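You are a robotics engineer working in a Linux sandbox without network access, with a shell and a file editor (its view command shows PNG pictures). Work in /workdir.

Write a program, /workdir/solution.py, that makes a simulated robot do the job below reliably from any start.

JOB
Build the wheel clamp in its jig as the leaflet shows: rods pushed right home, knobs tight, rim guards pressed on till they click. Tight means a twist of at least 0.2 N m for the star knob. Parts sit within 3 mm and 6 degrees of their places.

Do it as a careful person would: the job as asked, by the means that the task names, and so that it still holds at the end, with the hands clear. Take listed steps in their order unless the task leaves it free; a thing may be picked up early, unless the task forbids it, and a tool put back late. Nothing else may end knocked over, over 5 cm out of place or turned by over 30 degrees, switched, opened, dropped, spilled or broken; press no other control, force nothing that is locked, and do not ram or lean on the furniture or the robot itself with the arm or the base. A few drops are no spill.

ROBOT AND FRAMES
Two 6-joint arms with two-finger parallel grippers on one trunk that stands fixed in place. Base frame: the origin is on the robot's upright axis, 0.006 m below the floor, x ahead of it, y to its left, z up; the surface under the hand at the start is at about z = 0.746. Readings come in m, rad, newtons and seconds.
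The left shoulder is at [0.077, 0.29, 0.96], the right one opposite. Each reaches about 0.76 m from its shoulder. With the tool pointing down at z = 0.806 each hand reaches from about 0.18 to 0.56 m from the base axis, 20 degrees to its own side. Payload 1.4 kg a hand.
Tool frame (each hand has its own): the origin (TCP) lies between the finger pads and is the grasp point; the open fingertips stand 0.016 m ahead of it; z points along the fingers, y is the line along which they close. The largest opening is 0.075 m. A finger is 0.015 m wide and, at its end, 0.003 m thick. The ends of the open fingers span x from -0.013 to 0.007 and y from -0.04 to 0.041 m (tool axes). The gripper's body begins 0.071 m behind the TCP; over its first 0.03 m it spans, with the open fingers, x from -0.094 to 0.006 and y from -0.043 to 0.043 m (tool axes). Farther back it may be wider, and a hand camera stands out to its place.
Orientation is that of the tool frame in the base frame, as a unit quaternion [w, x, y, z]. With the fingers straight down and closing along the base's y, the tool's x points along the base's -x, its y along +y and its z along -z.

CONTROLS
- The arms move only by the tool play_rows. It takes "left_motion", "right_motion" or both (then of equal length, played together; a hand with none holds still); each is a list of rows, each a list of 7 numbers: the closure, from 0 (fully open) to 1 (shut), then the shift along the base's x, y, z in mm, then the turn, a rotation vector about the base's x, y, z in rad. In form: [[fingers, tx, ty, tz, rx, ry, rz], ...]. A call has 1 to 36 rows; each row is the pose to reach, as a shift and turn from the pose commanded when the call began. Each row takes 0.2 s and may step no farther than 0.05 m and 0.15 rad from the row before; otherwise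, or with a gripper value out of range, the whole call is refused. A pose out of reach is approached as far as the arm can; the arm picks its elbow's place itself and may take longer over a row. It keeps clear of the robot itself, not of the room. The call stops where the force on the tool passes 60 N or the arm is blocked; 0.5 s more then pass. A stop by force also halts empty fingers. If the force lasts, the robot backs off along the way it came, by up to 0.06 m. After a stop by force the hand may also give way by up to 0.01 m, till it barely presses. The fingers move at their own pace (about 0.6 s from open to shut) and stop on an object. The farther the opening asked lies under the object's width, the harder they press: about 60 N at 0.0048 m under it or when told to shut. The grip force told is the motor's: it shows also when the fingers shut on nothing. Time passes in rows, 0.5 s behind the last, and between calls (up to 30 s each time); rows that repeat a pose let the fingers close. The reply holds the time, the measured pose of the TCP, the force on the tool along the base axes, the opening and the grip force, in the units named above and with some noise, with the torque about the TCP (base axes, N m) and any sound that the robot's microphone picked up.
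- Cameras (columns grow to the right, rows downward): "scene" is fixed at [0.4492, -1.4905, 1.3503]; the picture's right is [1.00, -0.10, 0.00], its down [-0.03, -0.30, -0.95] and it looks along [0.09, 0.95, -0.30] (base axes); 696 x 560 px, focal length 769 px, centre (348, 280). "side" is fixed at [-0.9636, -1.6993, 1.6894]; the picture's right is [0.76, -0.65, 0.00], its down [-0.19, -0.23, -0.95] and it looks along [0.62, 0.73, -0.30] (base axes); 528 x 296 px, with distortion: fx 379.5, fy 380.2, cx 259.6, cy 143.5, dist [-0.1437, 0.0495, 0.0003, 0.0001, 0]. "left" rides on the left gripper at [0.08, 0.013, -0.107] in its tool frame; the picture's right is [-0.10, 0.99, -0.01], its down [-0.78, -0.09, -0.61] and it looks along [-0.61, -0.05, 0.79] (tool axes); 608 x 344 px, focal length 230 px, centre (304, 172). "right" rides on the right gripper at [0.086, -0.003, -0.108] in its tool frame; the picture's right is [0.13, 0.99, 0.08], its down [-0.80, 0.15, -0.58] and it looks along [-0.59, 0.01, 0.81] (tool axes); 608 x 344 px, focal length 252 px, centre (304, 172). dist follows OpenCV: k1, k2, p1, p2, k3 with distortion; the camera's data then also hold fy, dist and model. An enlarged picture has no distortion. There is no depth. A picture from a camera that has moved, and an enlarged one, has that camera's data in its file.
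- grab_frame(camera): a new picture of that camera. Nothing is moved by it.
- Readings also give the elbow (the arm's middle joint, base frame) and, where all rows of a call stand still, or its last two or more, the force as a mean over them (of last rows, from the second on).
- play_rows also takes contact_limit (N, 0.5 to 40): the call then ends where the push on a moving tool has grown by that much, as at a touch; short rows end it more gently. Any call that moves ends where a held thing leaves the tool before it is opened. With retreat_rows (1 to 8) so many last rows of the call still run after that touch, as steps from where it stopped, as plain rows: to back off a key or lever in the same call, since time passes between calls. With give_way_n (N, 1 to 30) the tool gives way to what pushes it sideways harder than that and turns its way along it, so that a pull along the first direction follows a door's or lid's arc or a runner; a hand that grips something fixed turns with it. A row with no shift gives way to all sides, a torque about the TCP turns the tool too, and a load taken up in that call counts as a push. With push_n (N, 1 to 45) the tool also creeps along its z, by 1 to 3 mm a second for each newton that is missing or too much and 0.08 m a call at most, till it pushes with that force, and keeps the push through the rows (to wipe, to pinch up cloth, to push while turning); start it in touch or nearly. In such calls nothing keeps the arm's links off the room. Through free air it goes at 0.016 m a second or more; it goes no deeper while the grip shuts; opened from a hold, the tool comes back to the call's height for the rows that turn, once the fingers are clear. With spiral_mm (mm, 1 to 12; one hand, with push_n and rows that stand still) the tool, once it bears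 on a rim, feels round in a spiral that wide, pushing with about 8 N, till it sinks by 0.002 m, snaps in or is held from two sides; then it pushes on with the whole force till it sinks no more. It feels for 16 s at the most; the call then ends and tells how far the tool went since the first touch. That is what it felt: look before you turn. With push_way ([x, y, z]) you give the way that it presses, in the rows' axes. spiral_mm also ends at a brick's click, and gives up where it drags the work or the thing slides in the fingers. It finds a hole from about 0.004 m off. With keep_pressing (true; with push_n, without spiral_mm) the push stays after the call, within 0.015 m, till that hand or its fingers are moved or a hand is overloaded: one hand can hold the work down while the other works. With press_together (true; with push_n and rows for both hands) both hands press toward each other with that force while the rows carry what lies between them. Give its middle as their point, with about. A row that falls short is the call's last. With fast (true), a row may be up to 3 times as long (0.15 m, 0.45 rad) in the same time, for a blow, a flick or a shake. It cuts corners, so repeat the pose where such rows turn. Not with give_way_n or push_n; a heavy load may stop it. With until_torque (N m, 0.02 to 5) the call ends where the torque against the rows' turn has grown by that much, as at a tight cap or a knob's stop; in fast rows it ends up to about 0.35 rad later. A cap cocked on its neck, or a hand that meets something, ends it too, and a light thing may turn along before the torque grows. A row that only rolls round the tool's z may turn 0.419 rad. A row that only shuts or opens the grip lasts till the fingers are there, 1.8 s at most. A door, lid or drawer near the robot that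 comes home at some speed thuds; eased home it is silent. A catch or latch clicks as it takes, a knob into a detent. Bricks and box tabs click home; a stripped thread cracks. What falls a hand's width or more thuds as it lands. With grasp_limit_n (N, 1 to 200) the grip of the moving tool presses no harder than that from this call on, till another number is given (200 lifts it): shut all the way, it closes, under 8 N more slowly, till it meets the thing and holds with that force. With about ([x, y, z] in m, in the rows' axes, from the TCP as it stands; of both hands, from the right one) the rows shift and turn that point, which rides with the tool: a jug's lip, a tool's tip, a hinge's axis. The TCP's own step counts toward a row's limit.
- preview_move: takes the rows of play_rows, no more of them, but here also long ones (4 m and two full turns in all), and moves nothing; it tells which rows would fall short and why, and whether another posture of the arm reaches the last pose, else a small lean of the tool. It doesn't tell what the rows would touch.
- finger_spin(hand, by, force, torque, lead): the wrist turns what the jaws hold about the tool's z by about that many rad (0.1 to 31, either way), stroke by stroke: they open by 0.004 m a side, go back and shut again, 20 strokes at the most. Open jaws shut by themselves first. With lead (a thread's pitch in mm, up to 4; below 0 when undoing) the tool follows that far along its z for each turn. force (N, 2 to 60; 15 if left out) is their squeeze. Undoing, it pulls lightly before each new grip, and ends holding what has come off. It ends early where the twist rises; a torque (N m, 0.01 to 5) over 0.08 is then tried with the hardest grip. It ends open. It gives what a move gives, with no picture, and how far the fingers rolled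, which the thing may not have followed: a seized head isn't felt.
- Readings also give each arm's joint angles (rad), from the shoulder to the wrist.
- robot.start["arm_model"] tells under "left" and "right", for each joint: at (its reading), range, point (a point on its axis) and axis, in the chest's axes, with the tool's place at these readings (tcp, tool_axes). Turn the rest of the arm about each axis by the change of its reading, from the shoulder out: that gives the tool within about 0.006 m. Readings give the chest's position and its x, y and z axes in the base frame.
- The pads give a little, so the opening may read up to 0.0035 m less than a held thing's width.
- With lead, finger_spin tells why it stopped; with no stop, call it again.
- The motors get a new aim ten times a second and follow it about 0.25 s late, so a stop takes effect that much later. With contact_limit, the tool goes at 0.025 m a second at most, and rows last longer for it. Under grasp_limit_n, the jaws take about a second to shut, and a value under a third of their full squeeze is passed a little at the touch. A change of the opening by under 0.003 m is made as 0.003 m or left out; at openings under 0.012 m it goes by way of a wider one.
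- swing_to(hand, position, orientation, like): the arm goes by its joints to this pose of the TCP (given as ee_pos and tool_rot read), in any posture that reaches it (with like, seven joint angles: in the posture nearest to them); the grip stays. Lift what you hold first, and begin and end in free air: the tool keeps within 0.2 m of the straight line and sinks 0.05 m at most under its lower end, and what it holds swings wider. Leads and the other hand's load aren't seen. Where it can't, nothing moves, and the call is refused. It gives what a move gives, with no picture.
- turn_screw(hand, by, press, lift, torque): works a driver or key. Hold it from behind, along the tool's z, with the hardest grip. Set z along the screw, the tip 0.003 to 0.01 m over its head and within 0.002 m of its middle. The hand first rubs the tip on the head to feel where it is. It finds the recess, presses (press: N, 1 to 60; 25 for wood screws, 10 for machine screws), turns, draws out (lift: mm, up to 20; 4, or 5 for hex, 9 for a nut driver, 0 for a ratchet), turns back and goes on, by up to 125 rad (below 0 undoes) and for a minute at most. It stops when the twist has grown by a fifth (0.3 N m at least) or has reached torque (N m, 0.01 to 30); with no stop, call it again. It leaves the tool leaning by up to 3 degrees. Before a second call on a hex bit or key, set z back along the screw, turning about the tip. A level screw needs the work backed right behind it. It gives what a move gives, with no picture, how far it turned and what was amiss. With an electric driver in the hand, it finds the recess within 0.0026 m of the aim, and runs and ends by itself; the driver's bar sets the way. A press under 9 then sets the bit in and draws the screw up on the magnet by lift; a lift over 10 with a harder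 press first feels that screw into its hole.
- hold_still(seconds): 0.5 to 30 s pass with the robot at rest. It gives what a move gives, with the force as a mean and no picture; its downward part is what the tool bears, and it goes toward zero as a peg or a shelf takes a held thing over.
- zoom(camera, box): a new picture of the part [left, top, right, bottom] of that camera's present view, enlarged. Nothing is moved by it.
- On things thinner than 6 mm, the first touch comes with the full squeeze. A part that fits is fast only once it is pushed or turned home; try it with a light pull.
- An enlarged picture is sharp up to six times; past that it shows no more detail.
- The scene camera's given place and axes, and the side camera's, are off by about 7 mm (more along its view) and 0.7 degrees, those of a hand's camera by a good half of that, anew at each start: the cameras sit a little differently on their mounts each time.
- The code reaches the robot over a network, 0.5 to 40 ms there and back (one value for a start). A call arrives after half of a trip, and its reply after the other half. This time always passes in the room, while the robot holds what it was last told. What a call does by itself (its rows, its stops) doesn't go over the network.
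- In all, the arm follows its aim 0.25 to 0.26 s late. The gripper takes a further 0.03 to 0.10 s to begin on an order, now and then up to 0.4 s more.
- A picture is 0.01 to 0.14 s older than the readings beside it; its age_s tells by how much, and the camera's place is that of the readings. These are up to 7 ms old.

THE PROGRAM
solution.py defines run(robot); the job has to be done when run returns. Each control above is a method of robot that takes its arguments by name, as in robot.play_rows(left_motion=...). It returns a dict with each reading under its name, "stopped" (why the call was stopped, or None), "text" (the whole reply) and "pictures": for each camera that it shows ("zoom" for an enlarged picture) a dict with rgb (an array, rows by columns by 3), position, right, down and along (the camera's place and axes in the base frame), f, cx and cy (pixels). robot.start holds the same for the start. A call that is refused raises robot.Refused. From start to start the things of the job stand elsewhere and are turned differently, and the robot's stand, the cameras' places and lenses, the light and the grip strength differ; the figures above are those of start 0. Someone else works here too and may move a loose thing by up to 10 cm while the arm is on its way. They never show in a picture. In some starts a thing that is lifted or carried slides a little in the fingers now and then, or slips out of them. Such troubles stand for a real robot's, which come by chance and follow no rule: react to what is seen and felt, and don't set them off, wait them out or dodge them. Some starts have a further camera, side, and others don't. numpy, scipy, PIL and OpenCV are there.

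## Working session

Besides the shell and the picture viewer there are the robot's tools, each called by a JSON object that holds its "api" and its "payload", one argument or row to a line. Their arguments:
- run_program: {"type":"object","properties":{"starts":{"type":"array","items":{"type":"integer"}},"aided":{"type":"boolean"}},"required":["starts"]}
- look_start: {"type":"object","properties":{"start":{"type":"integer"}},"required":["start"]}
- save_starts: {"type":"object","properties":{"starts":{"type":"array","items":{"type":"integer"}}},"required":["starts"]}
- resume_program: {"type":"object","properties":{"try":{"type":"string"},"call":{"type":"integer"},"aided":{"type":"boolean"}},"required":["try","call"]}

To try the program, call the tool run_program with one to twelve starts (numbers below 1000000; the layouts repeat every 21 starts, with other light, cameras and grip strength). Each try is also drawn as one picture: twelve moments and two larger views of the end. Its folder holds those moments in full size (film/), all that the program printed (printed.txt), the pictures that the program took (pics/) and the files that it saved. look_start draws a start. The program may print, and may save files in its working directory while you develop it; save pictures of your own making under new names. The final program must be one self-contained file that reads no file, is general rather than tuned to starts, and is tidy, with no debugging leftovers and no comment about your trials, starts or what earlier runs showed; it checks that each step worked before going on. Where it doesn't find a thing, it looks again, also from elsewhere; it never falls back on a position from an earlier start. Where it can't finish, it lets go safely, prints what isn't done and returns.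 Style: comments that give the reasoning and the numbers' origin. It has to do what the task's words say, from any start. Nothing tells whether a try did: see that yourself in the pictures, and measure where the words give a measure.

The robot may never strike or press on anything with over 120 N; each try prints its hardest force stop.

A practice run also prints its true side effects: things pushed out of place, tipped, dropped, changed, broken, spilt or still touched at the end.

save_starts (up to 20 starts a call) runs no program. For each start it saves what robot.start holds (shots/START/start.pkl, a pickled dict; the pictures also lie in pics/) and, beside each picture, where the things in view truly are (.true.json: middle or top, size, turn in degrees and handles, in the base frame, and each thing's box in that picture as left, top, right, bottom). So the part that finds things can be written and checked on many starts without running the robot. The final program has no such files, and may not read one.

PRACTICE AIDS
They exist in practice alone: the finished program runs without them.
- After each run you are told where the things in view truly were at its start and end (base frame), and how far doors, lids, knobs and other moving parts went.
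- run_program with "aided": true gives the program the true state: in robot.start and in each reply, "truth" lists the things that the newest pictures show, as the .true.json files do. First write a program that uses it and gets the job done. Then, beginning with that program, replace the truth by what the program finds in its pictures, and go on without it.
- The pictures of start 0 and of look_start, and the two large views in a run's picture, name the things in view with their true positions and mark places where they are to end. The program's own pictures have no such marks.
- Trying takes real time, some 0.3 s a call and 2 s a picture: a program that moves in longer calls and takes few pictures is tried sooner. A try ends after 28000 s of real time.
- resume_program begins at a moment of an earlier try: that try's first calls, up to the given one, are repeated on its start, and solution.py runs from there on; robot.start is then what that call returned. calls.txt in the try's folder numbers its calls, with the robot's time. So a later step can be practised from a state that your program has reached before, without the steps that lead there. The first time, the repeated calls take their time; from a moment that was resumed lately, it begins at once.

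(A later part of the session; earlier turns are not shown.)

```bash
cd /workdir && cat src/40_arm*
```

```text
# ---------------------------------------------------------------------------------------------
# The arms. Link lengths and joint ranges are those of robot.start["arm_model"], put into a
# closed form: a turn about the upright, three pitch joints, a sideways joint and a roll.
# ---------------------------------------------------------------------------------------------

ARM_BASE = {'left': (60, 300, 960), 'right': (60, -300, 960)}
SHOULDER, UPPER_ARM, FOREARM, WRIST_LINK, ELBOW_BEND = 20, 264, 252.2, 73.8, 0.2398
TOOL = at(44, 0, 166.6)  # the tool frame, seen from the middle of the wrist
# The elbow is kept a little short of straight, where it could flip over.
JOINT_LOW = np.array([-1.9, -1.536, ELBOW_BEND + 0.15, -1.536, -1.536, -2.059])
JOINT_HIGH = np.array([1.9, 2.059, 3.054, 1.536, 1.536, 2.059])
WIDEST_GAP = 75
BLOCKED = 25  # N: more than friction alone ever shows
STIFFNESS = np.array([335, 335, 335, 12, 12, 12])  # N m per rad of lag, by the force readings

# How an arm differs from its readings: joint offsets, sag of each joint per N m of its load, a
# twist of its whole working space and a twist of the camera on its bracket. These are the usual
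# values and their spreads; the actual ones are measured at each start.
OFFSETS, SAG, SPACE_TWIST, CAMERA_TWIST = (slice(6 * k, 6 * k + 6) for k in range(4))
USUAL_ERRORS = np.r_[np.zeros(6), np.array([0, 0.03, 0.025, 0.35, 0.4, 0]) * DEG, np.zeros(12)]
ERROR_SPREAD = np.r_[np.array([0.7, 0.7, 0.7, 4, 4, 4, 0.01, 0.02, 0.02, 0.2, 0.4, 0.01]) * DEG,
                     15, 15, 15, np.full(3, 0.6 * DEG), 5, 5, 5, np.full(3, 0.4 * DEG)]
SPACE_MIDDLE = np.array([400, 0, -100])
# The twist of the space moves no joint by more than this, so it fades as the elbow straightens.
MOST_TWIST = 0.14


class Trouble(Exception):
    """A step did not work out."""


class Lost(Trouble):
    """A part has to be looked for anew."""

    def __init__(self, thing, why):
        super().__init__(f'a {thing.name} {why}')
        thing.lost = True


def links(q):
    """The frames of the six joints and of the tool, seen from the arm's base."""
    q = np.moveaxis(np.asarray(q, float), -1, 0)
    steps = (spin(2, q[0]), at(x=SHOULDER) @ spin(1, q[1]),
             at(z=UPPER_ARM) @ spin(1, q[2] - ELBOW_BEND), at(z=FOREARM) @ spin(1, q[3] + ELBOW_BEND),
             at(z=WRIST_LINK) @ spin(0, q[4]), spin(2, q[5]), TOOL)
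    return list(itertools.accumulate(steps, np.matmul))


def joints_for(T):
    """Joint angles for tool poses seen from the arm's base; too far gives a straight elbow."""
    wrist = T @ inv(TOOL)
    turn = np.arctan2(wrist[..., 1, 3], wrist[..., 0, 3])
    M = spin(2, -turn) @ wrist
    pitch = np.arctan2(M[..., 0, 2], M[..., 2, 2]) % (2 * math.pi)
    out = M[..., 0, 3] - SHOULDER - WRIST_LINK * np.sin(pitch)
    up = M[..., 2, 3] - WRIST_LINK * np.cos(pitch)
    bend = np.arccos(np.clip((out ** 2 + up ** 2 - UPPER_ARM ** 2 - FOREARM ** 2)
                             / (2 * UPPER_ARM * FOREARM), -1, 1))
    lift = np.arctan2(out, up) - np.arctan2(FOREARM * np.sin(bend), UPPER_ARM + FOREARM * np.cos(bend))
    return np.stack([turn, lift, bend + ELBOW_BEND, pitch - lift - bend - ELBOW_BEND,
                     -np.arcsin(np.clip(M[..., 1, 2], -1, 1)),
                     np.arctan2(M[..., 1, 0], M[..., 1, 1])], -1)


def in_range(q, margin):
    """Joint angles, brought `margin` inside their limits. An elbow that has to bend for this does
    so in place, so that the hand comes back a little and does not sink."""
    q = q + np.maximum(JOINT_LOW[2] + margin - q[..., 2:3], 0) * [0, -0.5, 1, -0.5, 0, 0]
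    return np.clip(q, JOINT_LOW + margin, JOINT_HIGH - margin)


def joint_twists(frames):
    """The tool's twist for a unit turn of each joint, one joint to a row."""
    points = np.stack([frame[..., :3, 3] for frame in frames], -2)
    axes = np.stack([frame[..., :3, k] for frame, k in zip(frames, (2, 1, 1, 1, 0, 2))], -2)
    return np.concatenate([np.cross(axes, points[..., 6:, :] - points[..., :6, :]), axes], -1)


def joint_errors(q, errors, most_twist=MOST_TWIST):
    """By how much the joints truly stand off their readings q."""
    frames = links(q)
    points, jacobian = np.stack([frame[..., :3, 3] for frame in frames], -2), joint_twists(frames)
    # Rough weights (kN) of the links behind each joint, taken at their middles.
    weights = 9.8e-3 * np.array([[0], [1.4], [1.0], [0.5], [0.4], [0.7]])
    middles = (points[..., :6, :] + points[..., 1:, :]) / 2
    middles[..., 4:, :] = points[..., 4:6, :] + frames[6][..., None, :3, 2] * [[20], [80]]
    behind = np.triu(np.ones((6, 6)))
    moments = behind @ (weights * middles) - behind @ weights * points[..., :6, :]
    loads = (np.cross(moments, -EZ) * jacobian[..., 3:]).sum(-1)
    twist = errors[SPACE_TWIST] + np.zeros_like(loads)
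    twist[..., :3] += np.cross(twist[..., 3:], points[..., 6, :] - SPACE_MIDDLE)
    twisted = np.linalg.solve(jacobian.swapaxes(-1, -2) + 1e-6 * np.eye(6), twist[..., None])[..., 0]
    twisted /= np.maximum(np.abs(twisted).max(-1, keepdims=True) / most_twist, 1)
    return errors[OFFSETS] + errors[SAG] * loads + twisted


def camera_pose(picture):
    axes = np.array([picture['right'], picture['down'], picture['along']]).T
    return pose(nearest_rotation(axes), 1000 * np.array(picture['position']))


def eased(count):
    """Fractions of a way for about `count` rows at full pace, with a soft start and end."""
    if count <= 1:
        return np.ones(1)
    paces = np.r_[0.35, 0.7, np.ones(math.ceil(max(count - 2, 0))), 0.65, 0.3]
    return np.cumsum(paces) / paces.sum()


class Arm:
    """One arm with its gripper and camera. `reading` and `aim` (the commanded pose) are in the
    robot's own terms; all other poses are true ones, with the arm's errors taken out."""

    def __init__(self, robot, side):
        self.robot, self.side = robot, side
        self.base = at(*ARM_BASE[side])
        self.errors = USUAL_ERRORS.copy()
        self.clicked = False
        self.palette = None  # how its camera shows the mat
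        self.load, self.hold = None, None  # the thing in the fingers, and its pose in the tool frame
        self.take(robot.start)
        self.aim, self.opening = self.reading, self.gap
        self.wide = robot.start['pictures'][side]
        self.told_mount = inv(self.reading) @ camera_pose(self.wide)

    def take(self, reply):
        w, x, y, z = reply[self.side + '_tool_rot']
        self.reading = pose(Rotation.from_quat([x, y, z, w]).as_matrix(),
                            1000 * np.array(reply[self.side + '_ee_pos']))
        self.gap = 1000 * reply[self.side + '_finger_gap']
        self.force = np.array(reply[self.side + '_force'], float)
        self.torque = np.array(reply[self.side + '_ft_torque'], float)
        self.stopped = reply.get('stopped')
        self.short_rows = re.findall(r'\d+', ''.join(re.findall(r'out of reach[^:]*: row ([\d, ]+)', reply.get('text', ''))))
        self.clicked |= any(word in reply.get('text', '') for word in ('click', 'snap'))
        if self.load:
            self.load.T = self.tool @ self.hold

    @property
    def mount(self):
        return inv(nudged(np.eye(4), self.errors[CAMERA_TWIST])) @ self.told_mount

    def posture(self, reading):
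        return joints_for(inv(self.base) @ reading)

    @property
    def q(self):
        return self.posture(self.reading)

    @property
    def lag(self):
        return norm((self.aim - self.reading)[:3, 3])

    @property
    def tool(self):
        return self.true_pose(self.reading)

    def true_pose(self, reading, most_twist=MOST_TWIST):
        q = joints_for(inv(self.base) @ reading)
        return self.base @ links(q + joint_errors(q, self.errors, most_twist))[6]

    def joints(self, T, rounds=3):
        """The joint readings at which the tool truly stands at T, and how far (rad) the nearest
        joint then is from its limit: below zero, T is out of reach."""
        true = joints_for(inv(self.base) @ T)
        q = true - self.errors[OFFSETS]
        for _ in range(rounds):
            q = true - joint_errors(q, self.errors)
        slack = np.minimum(q - JOINT_LOW, JOINT_HIGH - q).min(-1)
        return q, np.min([slack, 3 * (true[..., 2] - ELBOW_BEND - 0.05), self.own_room(q) / 100], 0)

    def own_room(self, q):
        """How much nearer the robot would let the hand come to its own stand and upper arm. It goes
        by the readings and by rough shapes; these match what preview_move tells to some 8 mm."""
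        def from_link(points, a, b):
            along = np.clip(((points - a) * (b - a)).sum(-1) / ((b - a) ** 2).sum(-1), 0, 1)
            return np.linalg.norm(points - a - along[..., None] * (b - a), axis=-1)

        balls = np.array([(*self.told_mount[:3, 3] - 17 * EZ, 17), (-46, 0, -181, 33)]
                         + [(x, side * y, z, radius) for side in (-1, 1)
                            for x, y, z, radius in ((0, 38, 4, 12), (-10, 43, -57, 27), (-67, 15, -65, 51))])
        _, shoulder, elbow, *_, tool = (frame[..., None, :3, :] for frame in links(q))
        points = (tool[..., :3] @ balls[:, :3, None])[..., 0] + tool[..., 3]
        beyond = np.abs(points + self.base[:3, 3] - STAND_Z * EZ) - STAND_HALF - 10 * EZ
        gaps = np.min([np.linalg.norm(np.maximum(beyond, 0), axis=-1), from_link(points, -130 * EZ, shoulder[..., 3]) - 45,
                       from_link(points, shoulder[..., 3], elbow[..., 3]) - 40], 0)
        return (gaps - balls[:, 3]).min(-1) - 8

    def skeleton(self, q):
        """Points from the elbow to the fingers; no part of the arm is over 65 mm from them."""
        frames = [self.base @ frame for frame in links(q)]
        elbow, bend, wrist = (frame[..., :3, 3] for frame in frames[2:5])
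        hand = [frames[6][..., :3, :] @ (x, 0, z, 1) for x, z in ((-50, -90), (70, -115), (-20, -35))]
        return np.stack([*np.linspace(elbow, bend, 5), wrist, *hand], -2)

    def hulls(self):
        """Solids round the whole hand, which the other camera cannot see past."""
        wrist = Hull([circle(50, z, 8) - 44 * EX for z in (-220, -90)])
        camera = Hull(apply(self.mount, [rectangle(16, 16, z) for z in (-28, 2)]))
        return [hull.moved(self.tool, 2) for hull in finger_hulls(self.gap) + [wrist, camera]]

    def play(self, path, trail=math.inf, **options):
        """Play one row for each set of joint readings, in calls so short that no turn in them nears
        180 degrees. After a stop, or a last row that falls short, the robot counts from where it is."""
        closure = float(np.clip(1 - self.opening / WIDEST_GAP, 0, 1))
        aims = self.base @ links(in_range(path, -0.02))[6]
        for first in range(0, len(aims), 30):
            part = aims[first:first + 30]
            rows = [[closure, *twist_to(self.aim, aim).tolist()] for aim in part]
            self.take(self.robot.play_rows(**{self.side + '_motion': rows}, **options))
            self.aim = part[-1]
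            lag, short = self.lag, str(len(rows)) in self.short_rows
            if self.stopped or short or lag > trail:
                self.aim = self.reading
                if self.stopped or lag > 12:
                    raise Trouble(f'the {self.side} arm did not get there ({self.stopped or "it fell short"})')

    def follow(self, path, pace=1.0):
        """Move through closely spaced joint readings, at `pace` times 28 mm or 0.1 rad a row."""
        aims = self.base @ links(path)[6]
        steps = [twist_to(a, b) for a, b in zip(aims, aims[1:])]
        rows = np.cumsum([0] + [max(norm(s[:3]) / 28, norm(s[3:]) / 0.1, joint / 0.1, 1e-6) / pace
                                for s, joint in zip(steps, np.abs(np.diff(path, axis=0)).max(1))])
        path = np.column_stack([np.interp(eased(rows[-1]) * rows[-1], rows, q) for q in path.T])
        self.play(path, trail=25)

    def shift(self, twist, pace=12.0, about=None):
        """Move the aim by a shift (3 numbers) or a twist (6), at `pace` mm a row."""
        twist = np.r_[twist, np.zeros(6 - len(twist))]
        count = max(norm(twist[:3]), 150 * norm(twist[3:])) / pace
        pivot = self.aim[:3, 3] + (0 if about is None else about - self.tool[:3, 3])
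        self.play(self.posture([shifted(turned(self.aim, t * twist[3:], pivot), t * twist[:3]) for t in eased(count)]))

    def reading_for(self, T):
        q, slack = self.joints(T)
        if np.min(slack) < -0.04:
            raise Trouble(f'out of the {self.side} arm\'s reach')
        return self.base @ links(q)[6]

    def settle(self, T, within=1.0, rise=1.5, tries=3, point=(0, 0, 0), square=1.2 * DEG):
        """Correct the aim till the tool is at T, and with it a point that rides on it: `within` mm
        sideways and `rise` mm in height. Each move errs anew by some 0.5 mm, so later ones count less."""
        wanted = self.reading_for(T) @ at(*point)
        for attempt in range(tries):
            miss = twist_to(self.reading @ at(*point), wanted)
            if norm(miss[3:]) < square:
                if norm(miss[:2]) < within and abs(miss[2]) < rise:
                    return
                miss[3:] /= 3
            self.shift(miss * (0.95 if attempt == 0 or norm(miss[:3]) > 3 else 0.65), 6, apply(self.tool, point))
            if norm(self.force) > BLOCKED:
                raise Trouble(f'the {self.side} hand has met something')

    def push(self, T, force, torque=(0, 0, 0), rows=4):
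        """Aim so that the tool, if it is held at T, presses with this force and torque. Just
        aiming deeper would not do: the wrist is so soft that it only pushes along the fingers."""
        q = self.joints(T)[0]
        q += joint_twists(links(q)) @ np.r_[np.divide(force, 1000), torque] / STIFFNESS
        first = self.posture(self.aim)
        rows = max(rows, math.ceil(np.abs(q - first).sum() / 0.1))
        self.play(np.linspace(first, q, rows + 1)[1:])

    def set_gap(self, gap, squeeze=200):
        """Open or shut the fingers; they press with at most `squeeze` N."""
        self.opening = min(gap, WIDEST_GAP)
        self.play(self.posture([self.aim]), grasp_limit_n=squeeze)

    def view(self, picture=None, tool=None):
        """The view that a picture gives, or without one the view to expect from a tool pose."""
        lens = picture or self.wide
        if picture:
            self.reading = camera_pose(picture) @ inv(self.told_mount)
        blockers = [hull.moved(inv(self.mount), 1.2) for hull in finger_hulls(self.gap)]
        view = View(np.asarray(lens['rgb']), lens['f'], lens['cx'], lens['cy'],
                    (self.tool if tool is None else tool) @ self.mount, blockers)
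        view.arm, view.reading = self, self.reading
        return view

    def look(self, points=None, margin=8.0):
        """Take a picture, enlarged so that it just holds the points with `margin` mm round them."""
        if points is None:
            return self.view(self.robot.grab_frame(camera=self.side)['pictures'][self.side])
        wide = self.view()
        pixels = np.clip(wide.project(points) + 0.5, 0, wide.size)
        border = margin * wide.f / max(apply(inv(wide.T), points)[:, 2].mean(), 50)
        low, high = pixels.min(0) - border, pixels.max(0) + border
        size = wide.size * np.clip(((high - low) / wide.size).max(), 1 / 6, 1)
        corner = np.clip((low + high - size) / 2, 0, wide.size - size)
        reply = self.robot.zoom(camera=self.side, box=[*corner.tolist(), *(corner + size).tolist()])
        return self.view(reply['pictures']['zoom'])
```

```bash
cd /workdir && cat src/50_bench* src/60_calib*
```

```text
# ---------------------------------------------------------------------------------------------
# The bench: what stands where, and how a hand gets about without touching it.
# ---------------------------------------------------------------------------------------------

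ROOMY = 21.0  # mm of clearance beyond which more is of no use
UNSEEN = 90.0  # the tallest loose part, a claw, stands under this height even on a plate
SIGHT = 18 * DEG  # the middle of the camera's free sight, from the tool's z towards the fingers


class Bench:
    def __init__(self, robot):
        self.arms = [Arm(robot, 'right'), Arm(robot, 'left')]
        self.scale = 1.0
        self.kinds = make_kinds(self.scale)
        self.things, self.seats = [], []
        self.jig = None
        self.table = 746.0  # as the task gives it, till it is measured
        self.border = None  # of the mat, as lines
        self.unseen = UNSEEN  # the height up to which unknown things may stand on the bench

    def on_mat(self, points):
        """How far points lie inside the mat's border."""
        return -(points[..., :2] @ self.border[:, :2].T + self.border[:, 2]).max(-1)

    def but(self, thing):
        return [other for other in self.things if other is not thing]

    def hulls(self, without=None, near=None):
        """The solids that may hide something; with `near`, only those within 200 mm of it."""
        return [hull.moved(thing.T) for thing in self.but(without)
                if near is None or thing.distance(near[None], 0)[0] < 200
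                for hull in thing.shape.hulls]

    def clearance(self, tools, balls, things, table=True):
        """For each tool pose, the least distance of the balls that ride on it from the things."""
        centres = (tools[:, :3].transpose(1, 0, 2).reshape(-1, 4)
                   @ np.vstack([balls[:, :3].T, np.ones(len(balls))])).reshape(3, -1)
        radii = np.tile(balls[:, 3], len(tools))
        lows, highs = centres - radii - ROOMY, centres + radii + ROOMY
        free = ROOMY + np.minimum(lows[2] - self.table - self.unseen, 0) * table
        least, most = lows.min(1, initial=np.inf), highs.max(1, initial=-np.inf)
        for thing in things:
            low, high = thing.box
            if (least < high).all() and (most > low).all():
                near = np.flatnonzero((lows[2] < high[2]) & (lows[1] < high[1]) & (highs[1] > low[1])
                                      & (lows[0] < high[0]) & (highs[0] > low[0]))
                gaps = thing.distance(centres[:, near].T, ROOMY + radii[near]) - radii[near]
                free[near] = np.minimum(free[near], gaps)
        return free.reshape(len(tools), len(balls)).min(1)

    def motor_clearance(self, arm, tools):
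        """The same for the wrist's motor, which stands out to one side and does not roll with the hand."""
        wrists = arm.base @ links(arm.posture(tools))[3]
        return self.clearance(wrists, np.array([[-56, 0, WRIST_LINK, 40]]), self.but(arm.load))

    def other(self, arm):
        return self.arms[arm is self.arms[0]]

    def apart(self, arm, q):
        """For each posture, how far the arm stays from the other one."""
        other = self.other(arm).skeleton(self.other(arm).q)
        return np.linalg.norm(arm.skeleton(q)[:, :, None] - other, axis=3).min((1, 2)) - 2 * 65

    def leeway(self, arm, tools):
        """For each tool pose, how far the hand as it is now, and its load, stay from everything."""
        balls = hand_balls(max(arm.gap, arm.opening), arm.mount)
        if arm.load:
            balls = np.vstack([balls, arm.load.kind.balls(arm.hold)])
        return np.minimum(self.clearance(tools, balls, self.but(arm.load)), self.motor_clearance(arm, tools))

    def route(self, arm, T):
        """Joint readings that take the tool to T, or as near as it gets: up, across and down, as
        low as is safe."""
        first, last = arm.posture(arm.aim), in_range(arm.joints(T)[0], 0)
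        ends = arm.true_pose(arm.base @ links([first, last])[6])
        best = (-math.inf, None)
        for height in self.table + np.array([0, 60, 90, 120, 150, 180, 220, 270]):
            for drawn_in in (0, 0.15, 0.35):
                over = ends.copy()
                over[:, 2, 3] = np.maximum(over[:, 2, 3], height)
                over[:, :2, 3] += drawn_in * (arm.base[:2, 3] - over[:, :2, 3])
                stops = [first, *in_range(arm.joints(over)[0], 0.03), last]
                path = np.vstack([np.linspace(a, b, 2 + int(np.abs(b - a).max() / 0.025))
                                  for a, b in zip(stops, stops[1:])])
                tools = arm.true_pose(arm.base @ links(path)[6])
                free = np.min([self.leeway(arm, tools), self.apart(arm, path), arm.own_room(path) + 8], 0)
                gone = np.cumsum(np.r_[0, np.linalg.norm(np.diff(tools[:, :3, 3], axis=0), axis=1)])
                # The ends may be tight; away from them the path has to gain room, up to 18 mm.
                needed = np.minimum(np.minimum(free[0] + gone / 5, free[-1] + (gone[-1] - gone) / 5) - 2, 18)
                spare = (free - needed).min()
                if spare >= 0:
                    return path
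                if spare > best[0] and free.min() > min(free[0], free[-1], 6) - 3:
                    best = (spare, path)
        if best[1] is None:
            raise Trouble(f'no free way for the {arm.side} hand')
        return best[1]

    def travel(self, arm, T):
        arm.follow(self.route(arm, T))
        # In free air friction accounts for 5 mm of lag at most; more is a lasting offset.
        if arm.lag > 7:
            arm.aim = arm.reading

    def park(self, arm):
        """Hold a hand high over its own side of the bench, out of the other one's way."""
        outward = math.copysign(25 * DEG, arm.base[1, 3])
        T = arm.base @ spin(2, outward) @ at(260, 0, 0) @ facing(0, 15 * DEG)
        if norm(twist_to(arm.tool, T)[:3]) > 30:
            self.travel(arm, T)

    def viewpoints(self, arm, point, distances, slopes, rolls=(0,)):
        """Reachable, free tool poses that show a point in the camera's free sight, along lines
        `slopes` degrees from the upright. Returns them with their joint readings."""
        grid = np.array(list(itertools.product(distances, slopes, range(-180, 180, 15), rolls)), float)
        slope, towards, roll = grid[:, 1:].T * DEG
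        tools = facing(towards, slope) @ spin(2, roll)
        tools[:, :3, 3] = point - grid[:, :1] * tools[:, :3, 2]
        tools = tools @ spin(1, SIGHT) @ at(*-arm.mount[:3, 3])
        q, slack = arm.joints(tools)
        good = (slack > 0.1) & (tools[:, 0, 3] > 170) & (np.abs(q[:, 0]) < 1.3) & (self.apart(arm, q) > 30)
        good[good] = self.leeway(arm, tools[good]) > 20
        return tools[good], q[good]

    def vantage(self, arm, thing, marks, dislike):
        """The best tool pose from which the camera sees these points of a thing, and its cost."""
        middle = marks.mean(0)
        tools, q = self.viewpoints(arm, middle, (220, 280, 340, 400), (10, 25, 40, 55, 65), (-75, 0, 75))
        eyes = (tools @ arm.mount)[:, :3, 3]
        costs = (np.linalg.norm(eyes - middle, axis=1) / 150 + np.abs(q[:, 4:]).sum(1) + dislike(unit(eyes - middle))
                 + np.linalg.norm(tools[:, :3, 3] - arm.tool[:3, 3], axis=1) / 500)
        hulls = self.hulls(thing, middle) + self.other(arm).hulls()
        best = (math.inf, None)
        for k in np.argsort(costs):
            if costs[k] < best[0]:
                best = min(best, (costs[k] + 8 * hidden(eyes[k], marks, hulls).mean(), tools[k]), key=rating)
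        return best

    def face(self, thing, marks, dislike, arms=None):
        """Bring whichever camera does it best into sight of these points, and return its arm.
        `dislike` gives a cost for each direction from the points to the camera."""
        cost, T, arm = min(((*self.vantage(arm, thing, marks, dislike), arm) for arm in arms or self.arms), key=rating)
        if T is None:
            raise Trouble('no camera can get near enough')
        if not arms:
            self.park(self.other(arm))
        self.travel(arm, T)
        return arm


# ---------------------------------------------------------------------------------------------
# Calibration. The hands truly stand up to 8 degrees and some cm from their readings, far more
# than the fits of this kit allow. Each hand looks at its own fingers and at the bolted jig from
# several postures; that gives the arms' errors, the jig's place, the table and the kit's size.
# ---------------------------------------------------------------------------------------------

CALIBRATION_VIEWS = 8
JIG_SCORE = 0.4  # a true fit finds 0.5 to 0.75 of the jig's edges


def blobs(view, hue, width, least=12):
    """The middles of the strongly coloured patches of a hue (degrees), largest first."""
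    h, s, v = cv2.split(cv2.cvtColor(cv2.blur(view.rgb, (3, 3)), cv2.COLOR_RGB2HSV))
    mask = (np.abs((2.0 * h - hue + 180) % 360 - 180) < width) & (s > 100) & (v > 40)
    _, _, stats, middles = cv2.connectedComponentsWithStats(mask.astype(np.uint8))
    areas = stats[1:, cv2.CC_STAT_AREA]
    return [middles[1 + k] for k in np.argsort(-areas) if areas[k] >= least]


def fit_jig(shape, T, view):
    """Fit the jig from a rough pose. Its many parallel edges offer false fits, so several
    distances and headings are tried."""
    sight = unit(T[:3, 3] - view.eye)
    starts = [found for depth in (-24, -12, 0, 12, 24) for turn in (-3, 0, 3) for found in
              slide(shape, nudged(T, np.r_[depth * sight, turn * DEG * EZ]), view, 40, 2)]
    best = Fit(T)
    for _, start in sorted(starts, key=lambda found: -found[0])[:4]:
        for _ in range(2):
            fit = refine(shape, start, [view], spread(15, 3 * DEG), level=2, most=800, give=1e-6)
            start = fit.T
        miss = twist_to(T, fit.T)
        if fit.count > 150 and norm(miss[:3]) < 70 and norm(miss[3:]) < 14 * DEG and fit.score > best.score:
            best = fit
    return best


def spot_jig(bench, view):
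    """The best fit of the jig to any orange and blue patches that lie a pocket's pitch apart."""
    fits = [Fit(None)]
    for pixels in itertools.product(blobs(view, 20, 16)[:8], blobs(view, 222, 22)[:8]):
        orange, blue = view.at_height(pixels, bench.table + POCKET_FLOOR)
        ratio = -POCKET_Y['sliding bracket'] * bench.scale / max(norm(blue - orange), 1)
        if 0.75 < ratio < 1.3 and norm(blue - view.eye) < 650:
            middle = view.eye + ratio * (blue - view.eye) - POCKET_FLOOR * EZ
            T = at(*middle) @ spin(2, heading(blue - orange) - 90 * DEG)
            fits.append(fit_jig(bench.kinds['jig'].shape, T, view))
    return max(fits, key=lambda fit: fit.score)


def fit_fingers(arm, views):
    """Where the open fingers lie in the tool frame that the camera's told place implies."""
    shape = finger_edges(arm.gap)
    views = [View(v.rgb, v.f, *(v.centre + 0.5), arm.told_mount) for v in views]
    starts = [found for depth in range(-15, 16, 3) for found in
              slide(shape, at(*unit(views[0].eye) * depth), views[0], 14, 1)]
    fits = [refine(shape, T, views, spread(4, 0.4 * DEG), believed=np.eye(4), give=1e-6)
            for _, T in sorted(starts, key=lambda found: -found[0])[:3]]
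    return max(fits, key=lambda fit: fit.score)


def whitener(covariance):
    return np.linalg.inv(np.linalg.cholesky(covariance))


class Calibration:
    """Least squares over all sightings of the jig and of the fingers."""

    def __init__(self, bench):
        self.bench = bench
        self.sightings = {arm: {} for arm in bench.arms}
        self.fingers = {}
        self.jig = None  # x, y, z, heading, size

    def add(self, view, fit):
        seen = inv(view.T) @ fit.T
        axes = np.kron(np.eye(2), view.T[:3, :3])
        # The arm model itself is good to about 0.5 mm and 0.1 degrees at the camera.
        model = lever(seen[:3, 3]) @ np.linalg.inv(spread(0.5, 0.1 * DEG)) @ lever(seen[:3, 3]).T
        picture = np.linalg.inv(axes.T @ fit.info @ axes) + np.linalg.inv(spread(0.2, 0.1 * DEG))
        seen[:3, 3] /= self.bench.scale
        self.sightings[view.arm][view] = view.reading, seen, whitener(model + picture), fit.score
        if self.jig is None:
            self.jig = np.r_[fit.T[:3, 3], heading(fit.T[:3, 0]), self.bench.scale]

    def residuals(self, x, most_twist):
        self.jig = x[:5]
        jig = at(*x[:3]) @ spin(2, x[3])
        out = [[(x[4] - 1.03) / 0.05]]
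        for arm, deviations in zip(self.bench.arms, x[5:].reshape(2, -1)):
            arm.errors = USUAL_ERRORS + ERROR_SPREAD * deviations
            out.append(deviations)
            if arm in self.fingers:
                fit = self.fingers[arm]
                weight = np.linalg.cholesky(fit.info + spread(100, 1)).T / 2
                out.append(weight @ (arm.errors[CAMERA_TWIST] - twist_to(np.eye(4), fit.T)))
            if self.sightings[arm]:
                readings, seen, weights, _ = map(np.array, zip(*self.sightings[arm].values()))
                tools = arm.true_pose(readings, most_twist)
                expected = np.linalg.inv(tools @ arm.mount) @ jig
                miss = np.hstack([expected[:, :3, 3] - x[4] * seen[:, :3, 3],
                                  rotvec(expected[:, :3, :3] @ seen[:, :3, :3].transpose(0, 2, 1))])
                out.append(np.einsum('nij,nj->ni', weights, miss).ravel())
                out.append((tools - readings)[:, :3, 3].mean(0) / 8)
        return np.concatenate(out)

    def solve(self, most_twist=MOST_TWIST):
        bench = self.bench
        x = np.concatenate([self.jig] + [(arm.errors - USUAL_ERRORS) / ERROR_SPREAD for arm in bench.arms])
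        steps = np.r_[10, 10, 10, 0.03, 0.03, np.ones(len(x) - 5)]
        self.residuals(least_squares(self.residuals, x, x_scale=steps, loss='soft_l1', f_scale=2.5,
                                     max_nfev=15, args=[most_twist]).x, most_twist)
        bench.table, bench.scale = self.jig[2], self.jig[4]
        bench.kinds = make_kinds(bench.scale)
        bench.jig = Thing(bench.kinds['jig'], at(*self.jig[:3]) @ spin(2, self.jig[3]))
        # Till the leaflet has been seen, the hands take it to stand close behind the jig.
        bench.things = [bench.jig, Thing(bench.kinds['leaflet'], bench.jig.T @ at(x=170)),
                        Thing(bench.kinds['stand'], np.eye(4))]

    def revise(self, arm):
        """Fit the earlier pictures again, now that their cameras' places are better known."""
        for view, (reading, _, _, score) in list(self.sightings[arm].items()):
            view.T = arm.true_pose(reading) @ arm.mount
            fit = refine(self.bench.jig.shape, self.bench.jig.T, [view], spread(15, 3 * DEG), most=800,
                         give=1e-6)
            if fit.score > score:
                self.add(view, fit)
            view.cache.clear()
        # A large twist is easily taken for joint offsets; a lower limit on it first tells them apart.
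        for share in (0.5, 0.75, 1):
            self.solve(share * MOST_TWIST)


def first_sight(bench, arm):
    """Look over the middle of the bench, from one place after another, till the jig shows."""
    spots = [(520, 60), (450, -60), (450, 200), (620, 0), (520, -200), (520, 320)]
    for x, y in ([bench.jig.T[:2, 3]] if bench.jig else []) + spots:
        tools, q = bench.viewpoints(arm, np.array([x, y, bench.table]), (340, 380), (30, 40, 50))
        if len(tools):
            bench.travel(arm, tools[np.argmin(np.abs(q[:, 4:]).sum(1) + 4 * np.abs(tools[:, 0, 1]))])
            view = arm.look()
            fit = spot_jig(bench, view)
            if fit.score > JIG_SCORE:
                return view, fit
    raise Trouble('the jig was not found')


def calibrate(bench):
    calibration = Calibration(bench)
    for arm in bench.arms:
        arm.opening = WIDEST_GAP
        bench.park(arm)
    for arm in bench.arms:
        tips = finger_edges(arm.gap).start
        finger_views = [arm.look(apply(arm.tool, tips), 12)]
        calibration.add(*first_sight(bench, arm))
        finger_views.append(arm.look(apply(arm.tool, tips), 12))
        calibration.fingers[arm] = fit_fingers(arm, finger_views)
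        calibration.solve()
        tools, q = bench.viewpoints(arm, bench.jig.middle, (230, 290, 350), range(15, 66, 10),
                                    range(-60, 61, 30))
        # Postures as unlike as can be tell the joints' errors apart.
        chosen = [int(np.argmin(np.abs(q[:, 4:]).sum(1)))]
        while len(chosen) < 2 * CALIBRATION_VIEWS:
            unlike = np.linalg.norm((q[:, None] - q[chosen]) * [2, 1, 1, 1, 1, 0.5], axis=2)
            chosen.append(int(np.argmax(unlike.min(1))))
        chosen[:CALIBRATION_VIEWS] = sorted(chosen[:CALIBRATION_VIEWS], key=lambda k: q[k, 5])
        for k in chosen:
            if len(calibration.sightings[arm]) > CALIBRATION_VIEWS or arm.joints(tools[k])[1] < 0:
                continue
            bench.travel(arm, tools[k])
            view = arm.look(bench.jig.corners, 10)
            fit = fit_jig(bench.jig.shape, bench.jig.T, view)
            if fit.score > JIG_SCORE:
                calibration.add(view, fit)
                calibration.solve()
        calibration.revise(arm)
        bench.park(arm)
        if len(calibration.sightings[arm]) < 5:
            raise Trouble(f'the {arm.side} camera could not measure the jig')
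    return calibration
```

```bash
cd /workdir && cat src/65_search* src/68_loc* src/70_survey*
```

```text
# ---------------------------------------------------------------------------------------------
# Finding things. Wide pictures from several places are pooled in a grid of cells over the bench;
# colour there says where to try a shape, and its edges decide whether it is there.
# ---------------------------------------------------------------------------------------------

CELL = 3.0
SHELVES = {'jig': PLATE_TOP, 'holder': 7.4, 'rack': 12.7}  # what else a part may lie on, and how high
FARTHEST = 820  # mm from an arm's base: no part of a thing whose middle lies beyond that is in reach
LAYERS = np.arange(2.0, 120, 6)  # heights over the table
RED, WARM, BLUE, DARK, SHINY, PALE, MAT = range(7)
COLOURS = {'sliding bracket': WARM, 'rim guard': RED, 'head carriage': BLUE, 'end bracket': DARK,
           'star knob': DARK, 'holder': DARK, 'rack': DARK, 'guide rod': SHINY, 'clamp claw': SHINY,
           'leaflet': PALE}


def tints(view):
    """Brightness, greenness and warmth, as logarithms: a colour cast only adds to them."""
    if 'tints' not in view.cache:
        r, g, b = cv2.split(np.log(cv2.GaussianBlur(view.rgb, (0, 0), 0.8).astype(np.float32) + 8))
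        view.cache['tints'] = np.dstack([g, g - (r + b) / 2, r - b])
    return view.cache['tints']


def tints_at(view, points, others=()):
    x, y = np.round(view.project(points[view.sees(points, others)])).astype(int).T
    return tints(view)[y, x]


def palette_of(bench, views):
    """The tints in which a camera shows the mat, which covers most of the ground round the jig,
    and how much less green than that a pixel has to be to count as grey."""
    ground = apply(bench.jig.T, list(itertools.product(range(-200, 201, 20), range(-600, 501, 20), [0])))
    samples = np.vstack([tints_at(view, ground) for view in views])
    grey, green = np.percentile(samples[:, 1], (5, 40))
    mat = np.median(samples[samples[:, 1] >= green], 0)
    return mat, 0.5 * max(mat[1] - grey, 0.14)


def colour_masks(view):
    """Which pixels are of which colour; the last layer holds all that the hand leaves in sight."""
    mat, to_grey = view.arm.palette
    light, green, warmth = cv2.split(tints(view) - mat)
    red, warm, blue = warmth / 2 - green > 0.9, warmth > 0.7, warmth < -0.6
    plain = ~warm & ~blue
    neutral = plain & ((green < -to_grey) | (light < -0.8))
    # Polished steel mirrors the mat; it shows only by standing out from what is round it.
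    smooth = cv2.GaussianBlur(view.rgb, (0, 0), 0.8)
    around = cv2.medianBlur(smooth, 21)
    shiny = cv2.absdiff(smooth, around).max(2) > 4 + 0.07 * around[..., 1]
    shiny = plain & (cv2.morphologyEx(shiny.astype(np.uint8), cv2.MORPH_CLOSE, np.ones((5, 5))) > 0)
    masks = np.dstack([red, warm, blue, neutral & (light < 0), shiny, neutral & (light >= 0),
                       (np.abs(warmth) < 0.3) & ~neutral, np.ones_like(warm)]).astype(np.uint8)
    hand = np.zeros(warm.shape, np.uint8)
    for hull in view.blockers:
        cv2.fillConvexPoly(hand, cv2.convexHull(view.project(apply(view.T, hull.points)).astype(np.int32)), 1)
    masks[cv2.dilate(hand, np.ones((9, 9))) > 0] = 0
    return masks


def inner_points(shape):
    return np.array([hull.centre + share * (corner - hull.centre) for hull in shape.hulls
                     for corner in hull.points[::len(hull.points) // 8] for share in (0.2, 0.6)])


def shows_mat(view, shape, T, others):
    """The share of a supposed black part at which the picture shows bare mat."""
    mat, to_grey = view.arm.palette
    light, green, _ = (tints_at(view, apply(T, inner_points(shape)), others) - mat).T
    return ((green > -to_grey) & (light > -0.5)).sum() / max(len(light), 1)


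def footprints(kind, rest):
    """Points in a thing that lies as `rest`, points just round it, and the headings worth trying."""
    thing = Thing(kind, rest)
    low, high = thing.corners.min(0) - 12, thing.corners.max(0) + 12
    low[2], high[2] = 1, min(high[2], 75)
    points = np.random.default_rng(0).uniform(low, high, (6000, 3))
    depth = thing.distance(points, 20)
    # A third of them are taken at the far ends, which alone tell where a long thing begins.
    body, halo = (np.vstack([some[:36], some[np.argsort(-np.hypot(*some[:, :2].T))[:36:2]]])
                  for some in (points[depth < -1.5], points[(depth > 6) & (depth < 12)]))
    step = min(5 / np.hypot(*body[:, :2].T).max(), 20 * DEG)
    return body, halo, np.arange(0, kind.period(rest), step)


def clash(thing, other):
    """Whether a supposed thing lies in a known one, or is likely just the fringe of it."""
    rod = thing.name == 'guide rod'
    fringe = other.name == 'leaflet' or other.loose and other.name in POCKET_Y or rod and other.name == thing.name
    depth = other.distance(apply(thing.T, inner_points(thing.shape)), 15)
    return (depth < 0).mean() > 0.2 or fringe and (depth < (28 if rod and other.name == 'leaflet' else 14)).mean() > 0.5


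class Search:
    def __init__(self, bench, views):
        self.bench, self.views = bench, views
        self.origin = np.array([100.0, -800.0])
        grid = np.stack(np.meshgrid(np.arange(310), np.arange(534), [0], indexing='ij'), -1)[:, :, 0]
        self.cells = grid * CELL + [*self.origin, bench.table]
        sums = np.zeros((len(LAYERS), *grid.shape[:2], MAT + 2), np.float32)
        for arm in bench.arms:
            arm.palette = arm.palette or palette_of(bench, [view for view in views if view.arm is arm])
        for view in views:
            masks = colour_masks(view)
            nearness = (200 / np.linalg.norm(self.cells - view.eye, axis=2, keepdims=True)) ** 2
            nearness = nearness.astype(np.float32)
            lens = np.array([[view.f, 0, view.centre[0]], [0, view.f, view.centre[1]], [0, 0, 1]])
            ahead = ((self.cells - view.eye) @ view.T[:3, 2] > 100)[..., None]
            for layer, z in zip(sums, LAYERS):
                plane = np.array([[0, CELL, 0, 0], [CELL, 0, 0, 0], [*self.origin, bench.table + z, 1]]).T
                layer += nearness * ahead * cv2.warpPerspective(
                    masks, lens @ inv(view.T)[:3] @ plane, grid.shape[1::-1],
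                    flags=cv2.INTER_NEAREST | cv2.WARP_INVERSE_MAP)
        self.shares = sums[..., :-1] / (sums[..., -1:] + 0.05)

    def mat_border(self):
        mat = cv2.erode((self.shares[0, ..., MAT] > 0.7).astype(np.uint8), np.ones((5, 5)))
        _, labels, stats, _ = cv2.connectedComponentsWithStats(mat)
        largest = labels == 1 + np.argmax(stats[1:, cv2.CC_STAT_AREA])
        return ConvexHull(self.cells[largest, :2]).equations

    def index(self, points):
        return np.round((points[..., :2] - self.origin) / CELL).astype(np.int32)

    def supports(self):
        """The height over the table of whatever a loose thing could lie on, for each cell."""
        heights = np.zeros(self.cells.shape[:2], np.float32)
        hulls = [hull.moved(thing.T) for thing in self.bench.things if not thing.loose
                 for hull in thing.shape.hulls]
        for hull in sorted(hulls, key=lambda hull: hull.points[:, 2].max()):
            cv2.fillConvexPoly(heights, cv2.convexHull(self.index(hull.points)[:, ::-1].copy()),
                               hull.points[:, 2].max() - self.bench.table)
        return heights

    def guesses(self, kind, rest, allowed, count):
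        """The poses in which a thing that lies as `rest` is best filled with its colour."""
        shares, supports = self.shares[..., COLOURS[kind.name]].reshape(len(LAYERS), -1), self.supports()
        body, halo, headings = footprints(kind, rest)
        lowest = np.minimum((supports.ravel() + np.median(body[:, 2])) // 6, len(LAYERS) - 3).astype(int)
        possible = allowed.ravel() & (np.take_along_axis(shares, lowest + [[0], [2]], 0).max(0) > 0.4)
        starts = np.flatnonzero(possible)[::3 if len(headings) > 40 else 1]
        best = np.zeros((3, supports.size), np.float32)
        for turn in headings:
            points = apply(spin(2, turn), np.vstack([body, halo]))
            steps = np.round(points[:, :2] / CELL).astype(int) @ [supports.shape[1], 1]
            cells = starts[possible.take(starts[:, None] + steps[:len(body):5], mode='wrap').mean(1) > 0.75]
            under = (cells[:, None] + steps) % supports.size
            lift = supports.ravel()[under[:, :len(body)]].max(1)
            layers = np.minimum((points[:, 2] + lift[:, None] + 1) // 6, len(LAYERS) - 1).astype(int)
            filled = shares[layers, under]
            score = filled[:, :len(body)].mean(1) - 0.6 * filled[:, len(body):].mean(1) - lift / 300
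            better = score > best[0, cells]
            best[:, cells[better]] = score[better], np.full(better.sum(), turn), lift[better]
        scores, found = best[0].reshape(supports.shape), []
        while len(found) < count and scores.max() > 0.1:
            k = int(scores.argmax())
            i, j = divmod(k, scores.shape[1])
            found.append((scores[i, j], at(*self.cells[i, j] + best[2, k] * EZ) @ spin(2, best[1, k]) @ rest))
            cv2.circle(scores, (j, i), 3, 0, -1)
        return found

    def fit(self, kind, T):
        middle = apply(T, kind.middle)
        others = self.bench.hulls(near=middle)
        marks = apply(T, kind.shape.corners[::len(kind.shape.corners) // 8])
        views = sorted(self.views, key=lambda v: -v.sees(marks).mean() * v.f / norm(v.eye - middle))[:4]
        play = 2 if kind.part else 0.1  # what is not a part stands flat on the table
        return refine(kind.shape, T, views, spread((8, 8, play), np.array([play, play, 15]) * DEG), others, most=200)

    def outlines(self, kind, count):
        """Guesses by outline alone, for a black part that stands on a black plate."""
        found = []
        for plate in [thing for thing in self.bench.things if thing.name in ('holder', 'jig')]:
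            grid = [np.arange(low + 5, high, 25) for low, high in plate.shape.bounds.T[:2]]
            for spot in apply(plate.T, list(itertools.product(*grid, [SHELVES[plate.name] * self.bench.scale]))):
                view = max(self.views, key=lambda v: v.sees(circle(30, 25, 6) + spot).mean() ** 2 * v.f / norm(v.eye - spot))
                score, T = max((found for turn in range(0, 60, 10) for found in slide(
                    kind.shape, at(*spot) @ spin(2, turn * DEG), view, 15, int(view.f > 2 * norm(view.eye - spot)))),
                    key=rating, default=(0, at(*spot)))
                found.append((score, pose(T[:3, :3], view.at_height(view.project(T[:3, 3]), spot[2]))))
        return [(0.7, T) for _, T in sorted(found, key=rating)[-count:]]

    def find(self, kind, rests, near=None):
        """Poses where a thing of this kind may be that is not yet known, the likeliest first."""
        # The mat's found border lies some 6 mm inside the true one.
        allowed = self.bench.on_mat(self.cells) > np.abs(kind.shape.bounds).max() / 8 - 12
        if kind.part:
            allowed &= np.any([np.linalg.norm((self.cells - arm.base[:3, 3])[..., :2], axis=2) < FARTHEST
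                               for arm in self.bench.arms], 0)
        if near is not None:
            allowed &= np.linalg.norm(self.cells[..., :2] - near[:2], axis=2) < 170
        guesses = sorted((guess for rest in rests for guess in self.guesses(kind, rest, allowed, 120)),
                         key=lambda guess: -guess[0])
        offered, fits = [], []
        for batch, least in ((guesses[:16], 1.0), (guesses[16:150], 0.7)):
            if kind.name == 'star knob' and fits:
                batch += self.outlines(kind, 20)
            for filled, T in batch:
                fit = self.fit(kind, T)
                fits.append((1.5 * fit.score + 0.75 * filled, Thing(kind, fit.T)))
            for merit, thing in sorted(fits, key=lambda fit: -fit[0]):
                if merit > least and not any(clash(thing, other) for other in self.bench.things + offered):
                    offered.append(thing)
                    thing.merit = merit  #D
                    yield thing


def levelled(kind, T):
    """A fitted pose, set flat on a face if it is within 5 degrees of that."""
    up = kind.rests[np.argmin(np.abs(kind.rests[:, 2, 2] - T[2, 2])), 2, :3]
    if abs(up[2]) < 0.9:
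        twins = spin(2, [heading(T[2]) - heading(up)]) if kind.round else kind.twins
        T = max(T @ twins, key=lambda twin: twin[2, :3] @ up)
    return turned(T, arc(T[:3, :3] @ up, EZ), apply(T, kind.middle)) if angle(T[2, :3], up) < 5 * DEG else T


def shelves_under(bench, points, within):
    """For each point, the height of the table or of a shelf that is `within` mm of being under it."""
    heights = np.full(len(points), bench.table)
    for other in bench.things:
        if other.name in SHELVES:
            top = bench.table + SHELVES[other.name] * bench.scale
            heights[other.distance(points * [1, 1, 0] + (top - 2) * EZ, 10) < within] = top
    return heights


def grounded(bench, kind, T, eye):
    """A fitted pose, moved along the line of sight onto what the thing lies on. Far from the jig,
    where the arms were measured, a camera's height is off by up to 4 mm."""
    middle = apply(T, kind.middle)
    if kind.name == 'guide rod':
        # Pictures give its height only to some 8 mm, but it lies as low as its supports allow.
        level, along = unit(T[:3, 2] * [1, 1, 0]), np.linspace(*kind.shape.bounds[:, 2], 61)
        slopes = np.linspace(-0.1, 0.1, 101)
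        lows = (shelves_under(bench, middle + along[:, None] * level, -1) - slopes[:, None] * along).max(1)
        rises, most = lows.min(keepdims=True) + kind.shape.bounds[1, 0] - middle[2], 11
        resting = turned(T, arc(T[:3, 2], unit(level + slopes[lows.argmin()] * EZ)), middle)
    else:
        levels = np.r_[bench.table, shelves_under(bench, kind.balls(T)[:, :3], 1)]
        rises, most, resting = levels - apply(T, kind.shape.corners)[:, 2].min(), 6, T
    rise, sight = rises[np.abs(rises).argmin()], unit(eye - middle)
    if abs(rise) > most and rises[0] < 0:
        return T
    return shifted(resting, rise * (sight / sight[2] if sight[2] > 0.6 else EZ))


def right_way_round(bench, T, view):
    """The end bracket's outline is the same both ways round. On one long side it has steel caps,
    which are far brighter than the black face, and on the other bores, which are darker."""
    def brightness(points):
        points = [(side * x, face * HALF_WIDTH['end bracket'], BORE_Z + z) for x, z, _ in points for side in (-1, 1)]
        pixels = view.project(apply(T, np.array(points) * bench.scale))
        x, y = np.clip(np.round(pixels), 0, view.size - 1).astype(int).T
        return view.rgb[y, x].mean() + 8

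    face = np.sign((view.eye - T[:3, 3]) @ T[:3, 1])
    return (brightness(circle(3) + BORE_X * EX) > 1.25 * brightness(circle(3) + 12 * EX)) == (face > 0)


def best_fit(bench, thing, views, reach, fresh=False):
    """The best fit of a thing within `reach` mm of where it is believed to be. With `fresh`, its
    height is not known well, and a small one may also lie on another face."""
    kind, middle, view = thing.kind, thing.middle, views[0]
    others = bench.hulls(thing, middle)
    prior = spread((0.6 * reach, 0.6 * reach, 6 if fresh else 2.5), np.array([1.5, 1.5, 15]) * DEG)
    if kind.name == 'guide rod':
        fits = [fit_rod(kind.shape, thing.T, views, prior, reach, others)]
    else:
        sight = unit(middle - view.eye)
        poses = [shifted(turned(thing.T, turn * reach * DEG * EZ, middle), depth * reach * sight)
                 for depth in (-0.8, -0.4, 0, 0.4, 0.8) for turn in (-0.4, 0, 0.4)]
        for rest in kind.rests if fresh and kind.name not in POCKET_Y else ():
            rest = at(*-apply(rest, kind.middle)[:2]) @ rest
            headings = spin(2, np.arange(0, kind.period(rest), 12 * DEG))
            poses += list(at(*middle[:2], thing.corners[:, 2].min()) @ headings @ rest)
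        starts = sorted((found for T in poses for found in slide(kind.shape, T, view, reach, 2, others, 2)), key=rating)
        fits = [refine(kind.shape, refine(kind.shape, T, views, prior, others, 2).T, views, prior, others, 2, T)
                for T in [thing.T] + [T for _, T in starts[-9:]]]
    if COLOURS[kind.name] == DARK:
        # The edges of the black rack and holder can pass for a good part of such an outline.
        for fit in fits:
            fit.score -= 2 * max(shows_mat(view, kind.shape, fit.T, others) - 0.03, 0)
    fit = max(fits, key=lambda fit: fit.score)
    fit.T = levelled(kind, fit.T)
    if kind.round:
        fit.T[:3, :3] = rot(arc(thing.T[:3, 2], fit.T[:3, 2])) @ thing.T[:3, :3]
    for view in views: view.log['fits'].append((thing.name, fit.T))  #D
    P('  locate', thing.name, '%.2f' % fit.score, fit.count, tw(twist_to(thing.T, fit.T)), 'dz %.1f' % (fit.T - grounded(bench, kind, fit.T, view.eye))[2, 3], terr(Thing(kind, fit.T)))  #D
    return fit


def locate(bench, thing, views, reach, fresh=False):
    """Measure the pose of a thing; False if it is not there. Steel that mirrors the mat has faint
    edges, so less proof is asked of a claw that is right where it was."""
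    fit = best_fit(bench, thing, views, reach, fresh)
    unmoved = thing.name == 'clamp claw' and norm((apply(fit.T, thing.kind.middle) - thing.middle)[:2]) < 5
    if fit.score < FOUND * (0.65 if unmoved else 1):
        return False
    thing.T = grounded(bench, thing.kind, fit.T, views[0].eye) if fresh else fit.T
    return True


# Survey postures: distance of the tool from the arm's base, its lean, and the arm's turns
# outwards (degrees). Together they show each spot within reach in two pictures or more.
SURVEY = ((200, -8, (35, 0, -35)), (300, -5, (-55, -20, 15, 50)), (420, 5, (28, 3, -22, -47)),
          (490, 12, (-25, 10)))
# What is on the bench. Large things come first, so that bits of them are not taken for small ones.
STOCK = {'leaflet': 1, 'holder': 1, 'sliding bracket': 1, 'head carriage': 1, 'rack': 1,
         'guide rod': 2, 'end bracket': 1, 'rim guard': 4, 'clamp claw': 4, 'star knob': 2}


def survey(bench, offset=0):
    views = []
    for arm in bench.arms:
        bench.park(bench.other(arm))
        for reach, lean, headings in SURVEY:
            for turn in np.sign(arm.base[1, 3]) * np.add(headings, offset) * DEG:
                tools = np.array([arm.base @ spin(2, turn) @ at(r) @ facing(0, (lean + more) * DEG)
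                                  for r in range(reach, reach - 200, -25) for more in (0, 8)])
                tools[:, 2, 3] = bench.table + 170
                good = (arm.joints(tools)[1] > 0.05) & (bench.leeway(arm, tools) > 20)
                if good.any():
                    bench.travel(arm, tools[good][0])
                    views.append(arm.look())
    return views


def likeness(sights, used):
    """A cost for lines of sight that are within 40 degrees of those used before."""
    return sum(6 * np.maximum(0.7 - np.linalg.norm(sights - sight, axis=1), 0) for sight in used)


def look_round(bench, points, count):
    """Pictures of a patch of the bench, from sides as unlike as can be."""
    views, middle = [], points.mean(0)
    for _ in range(count):
        used = [unit(view.eye - middle) for view in views]
        arm = bench.face(None, middle[None] + 40 * EZ, lambda sights: likeness(sights, used) - 2 * sights[:, 2])
        views.append(arm.look(points, 30))
    return views


def side_view(bench, rod, arms, ends, used):
    """A picture of one half of a rod, from the side: it is too long to be seen well all at once."""
    def dislike(sights):
        return 4 * np.abs(sights @ rod.T[:3, 2]) + 6 * np.abs(sights[:, 2] - 0.65) + 2 * likeness(sights, used)

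    halves = {end: apply(rod.T, np.linspace(0, end * (rod.shape.bounds[1, 2] + 25), 12)[:, None] * EZ) for end in ends}
    end = min(ends, key=lambda end: min(bench.vantage(arm, rod, halves[end][5:], dislike)[0] for arm in arms or bench.arms))
    view = bench.face(rod, halves[end][5:], dislike, arms).look(halves[end], 35)
    view.end = end
    return view


def inspect_rod(bench, rod, arms=None, views=()):
    """Measure a rod's pose from two sides, till two sightings of its ends agree, or one agrees
    with what was believed. False if it is not there."""
    views, ends = list(views), (-1, 1)
    for _ in range(4):
        views.append(side_view(bench, rod, arms, ends, [-view.T[:3, 2] for view in views]))
        ends = [-views[-1].end]
        if len(views) > 1:
            fit = max((best_fit(bench, rod, [view, views[-1]], 16, fresh=True) for view in views[:-1]),
                      key=lambda fit: (fit.score > FOUND, fit.count, fit.score))
            if fit.score > FOUND:
                slid = abs((fit.T - rod.T)[:3, 3] @ rod.T[:3, 2])
                rod.T = grounded(bench, rod.kind, fit.T, views[0].eye)
                if fit.count > (slid > 12):
                    return True
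    return False


def inspect(bench, thing):
    """Look at a supposed part from one side after another, till a picture bears out the pose
    that those before it gave. False if it is not there."""
    if thing.name == 'guide rod':
        return inspect_rod(bench, thing)
    used = []
    for _ in range(3):
        # The end bracket's way round shows on its long sides.
        liked = 4 * thing.T[:3, 1] if thing.name == 'end bracket' else EZ
        arm = bench.face(thing, thing.marks, lambda sights: likeness(sights, used) - np.abs(sights @ liked))
        view = arm.look(thing.corners, 18)
        used.append(unit(view.eye - thing.middle))
        fit = best_fit(bench, thing, [view], 18, fresh=True)
        if fit.score < FOUND / 2:
            break
        change = apply(fit.T, thing.kind.middle) - thing.middle
        thing.T = grounded(bench, thing.kind, fit.T, view.eye)
        if fit.score > FOUND and norm(change[:2]) < 12 and abs(change[2]) < 6:
            if thing.name == 'end bracket' and not right_way_round(bench, thing.T, view):
                thing.T = thing.T @ spin(2, math.pi)
            return True
    return False


def register(bench, candidates, tries):
    """Add the first of some candidates to the bench that proves to be there."""
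    for thing in itertools.islice(candidates, tries):
        if thing.name in SHELVES:
            thing.T = at(*thing.T[:2, 3], bench.table) @ spin(2, heading(thing.T[:3, 0]))
        with contextlib.suppress(Trouble):
            if not thing.loose or inspect(bench, thing) and not any(clash(thing, other) for other in bench.things):
                bench.things.append(thing)
                return True
    return False


def seek(bench, kind, near=None):
    """Find one more part of a kind, however it lies: round the place `near`, then all over."""
    bench.unseen = UNSEEN
    for attempt in range(near is None, 3):
        if attempt == 0:
            views = look_round(bench, circle(150) + [*near[:2], bench.table], 3)
        else:
            # A black part on a black plate shows only in enlarged pictures.
            views, near = survey(bench, 8 * (-1) ** attempt), None
            for plate in bench.things:
                if plate.name in ('jig', 'holder', 'rack'):
                    views += look_round(bench, plate.corners, 2)
        if register(bench, Search(bench, views).find(kind, kind.rests, near), 4):
            bench.unseen = 0
            return
    raise Trouble(f'a {kind.name} was not found')


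def restock(bench):
    for name, count in STOCK.items():
        while bench.kinds[name].part and sum(thing.name == name for thing in bench.things) < count:
            seek(bench, bench.kinds[name])
    bench.unseen = 0


def take_stock(bench):
    search = Search(bench, survey(bench))
    bench.border = search.mat_border()
    bench.things = [thing for thing in bench.things if thing.name not in STOCK]
    for name, count in STOCK.items():
        # Claws and knobs are laid out upright as a rule; fallen ones are sought if some are missing.
        kind = bench.kinds[name]
        candidates = search.find(kind, kind.rests if name == 'rim guard' else kind.rests[:1])
        for _ in range(count):
            register(bench, candidates, 2)
    restock(bench)
```

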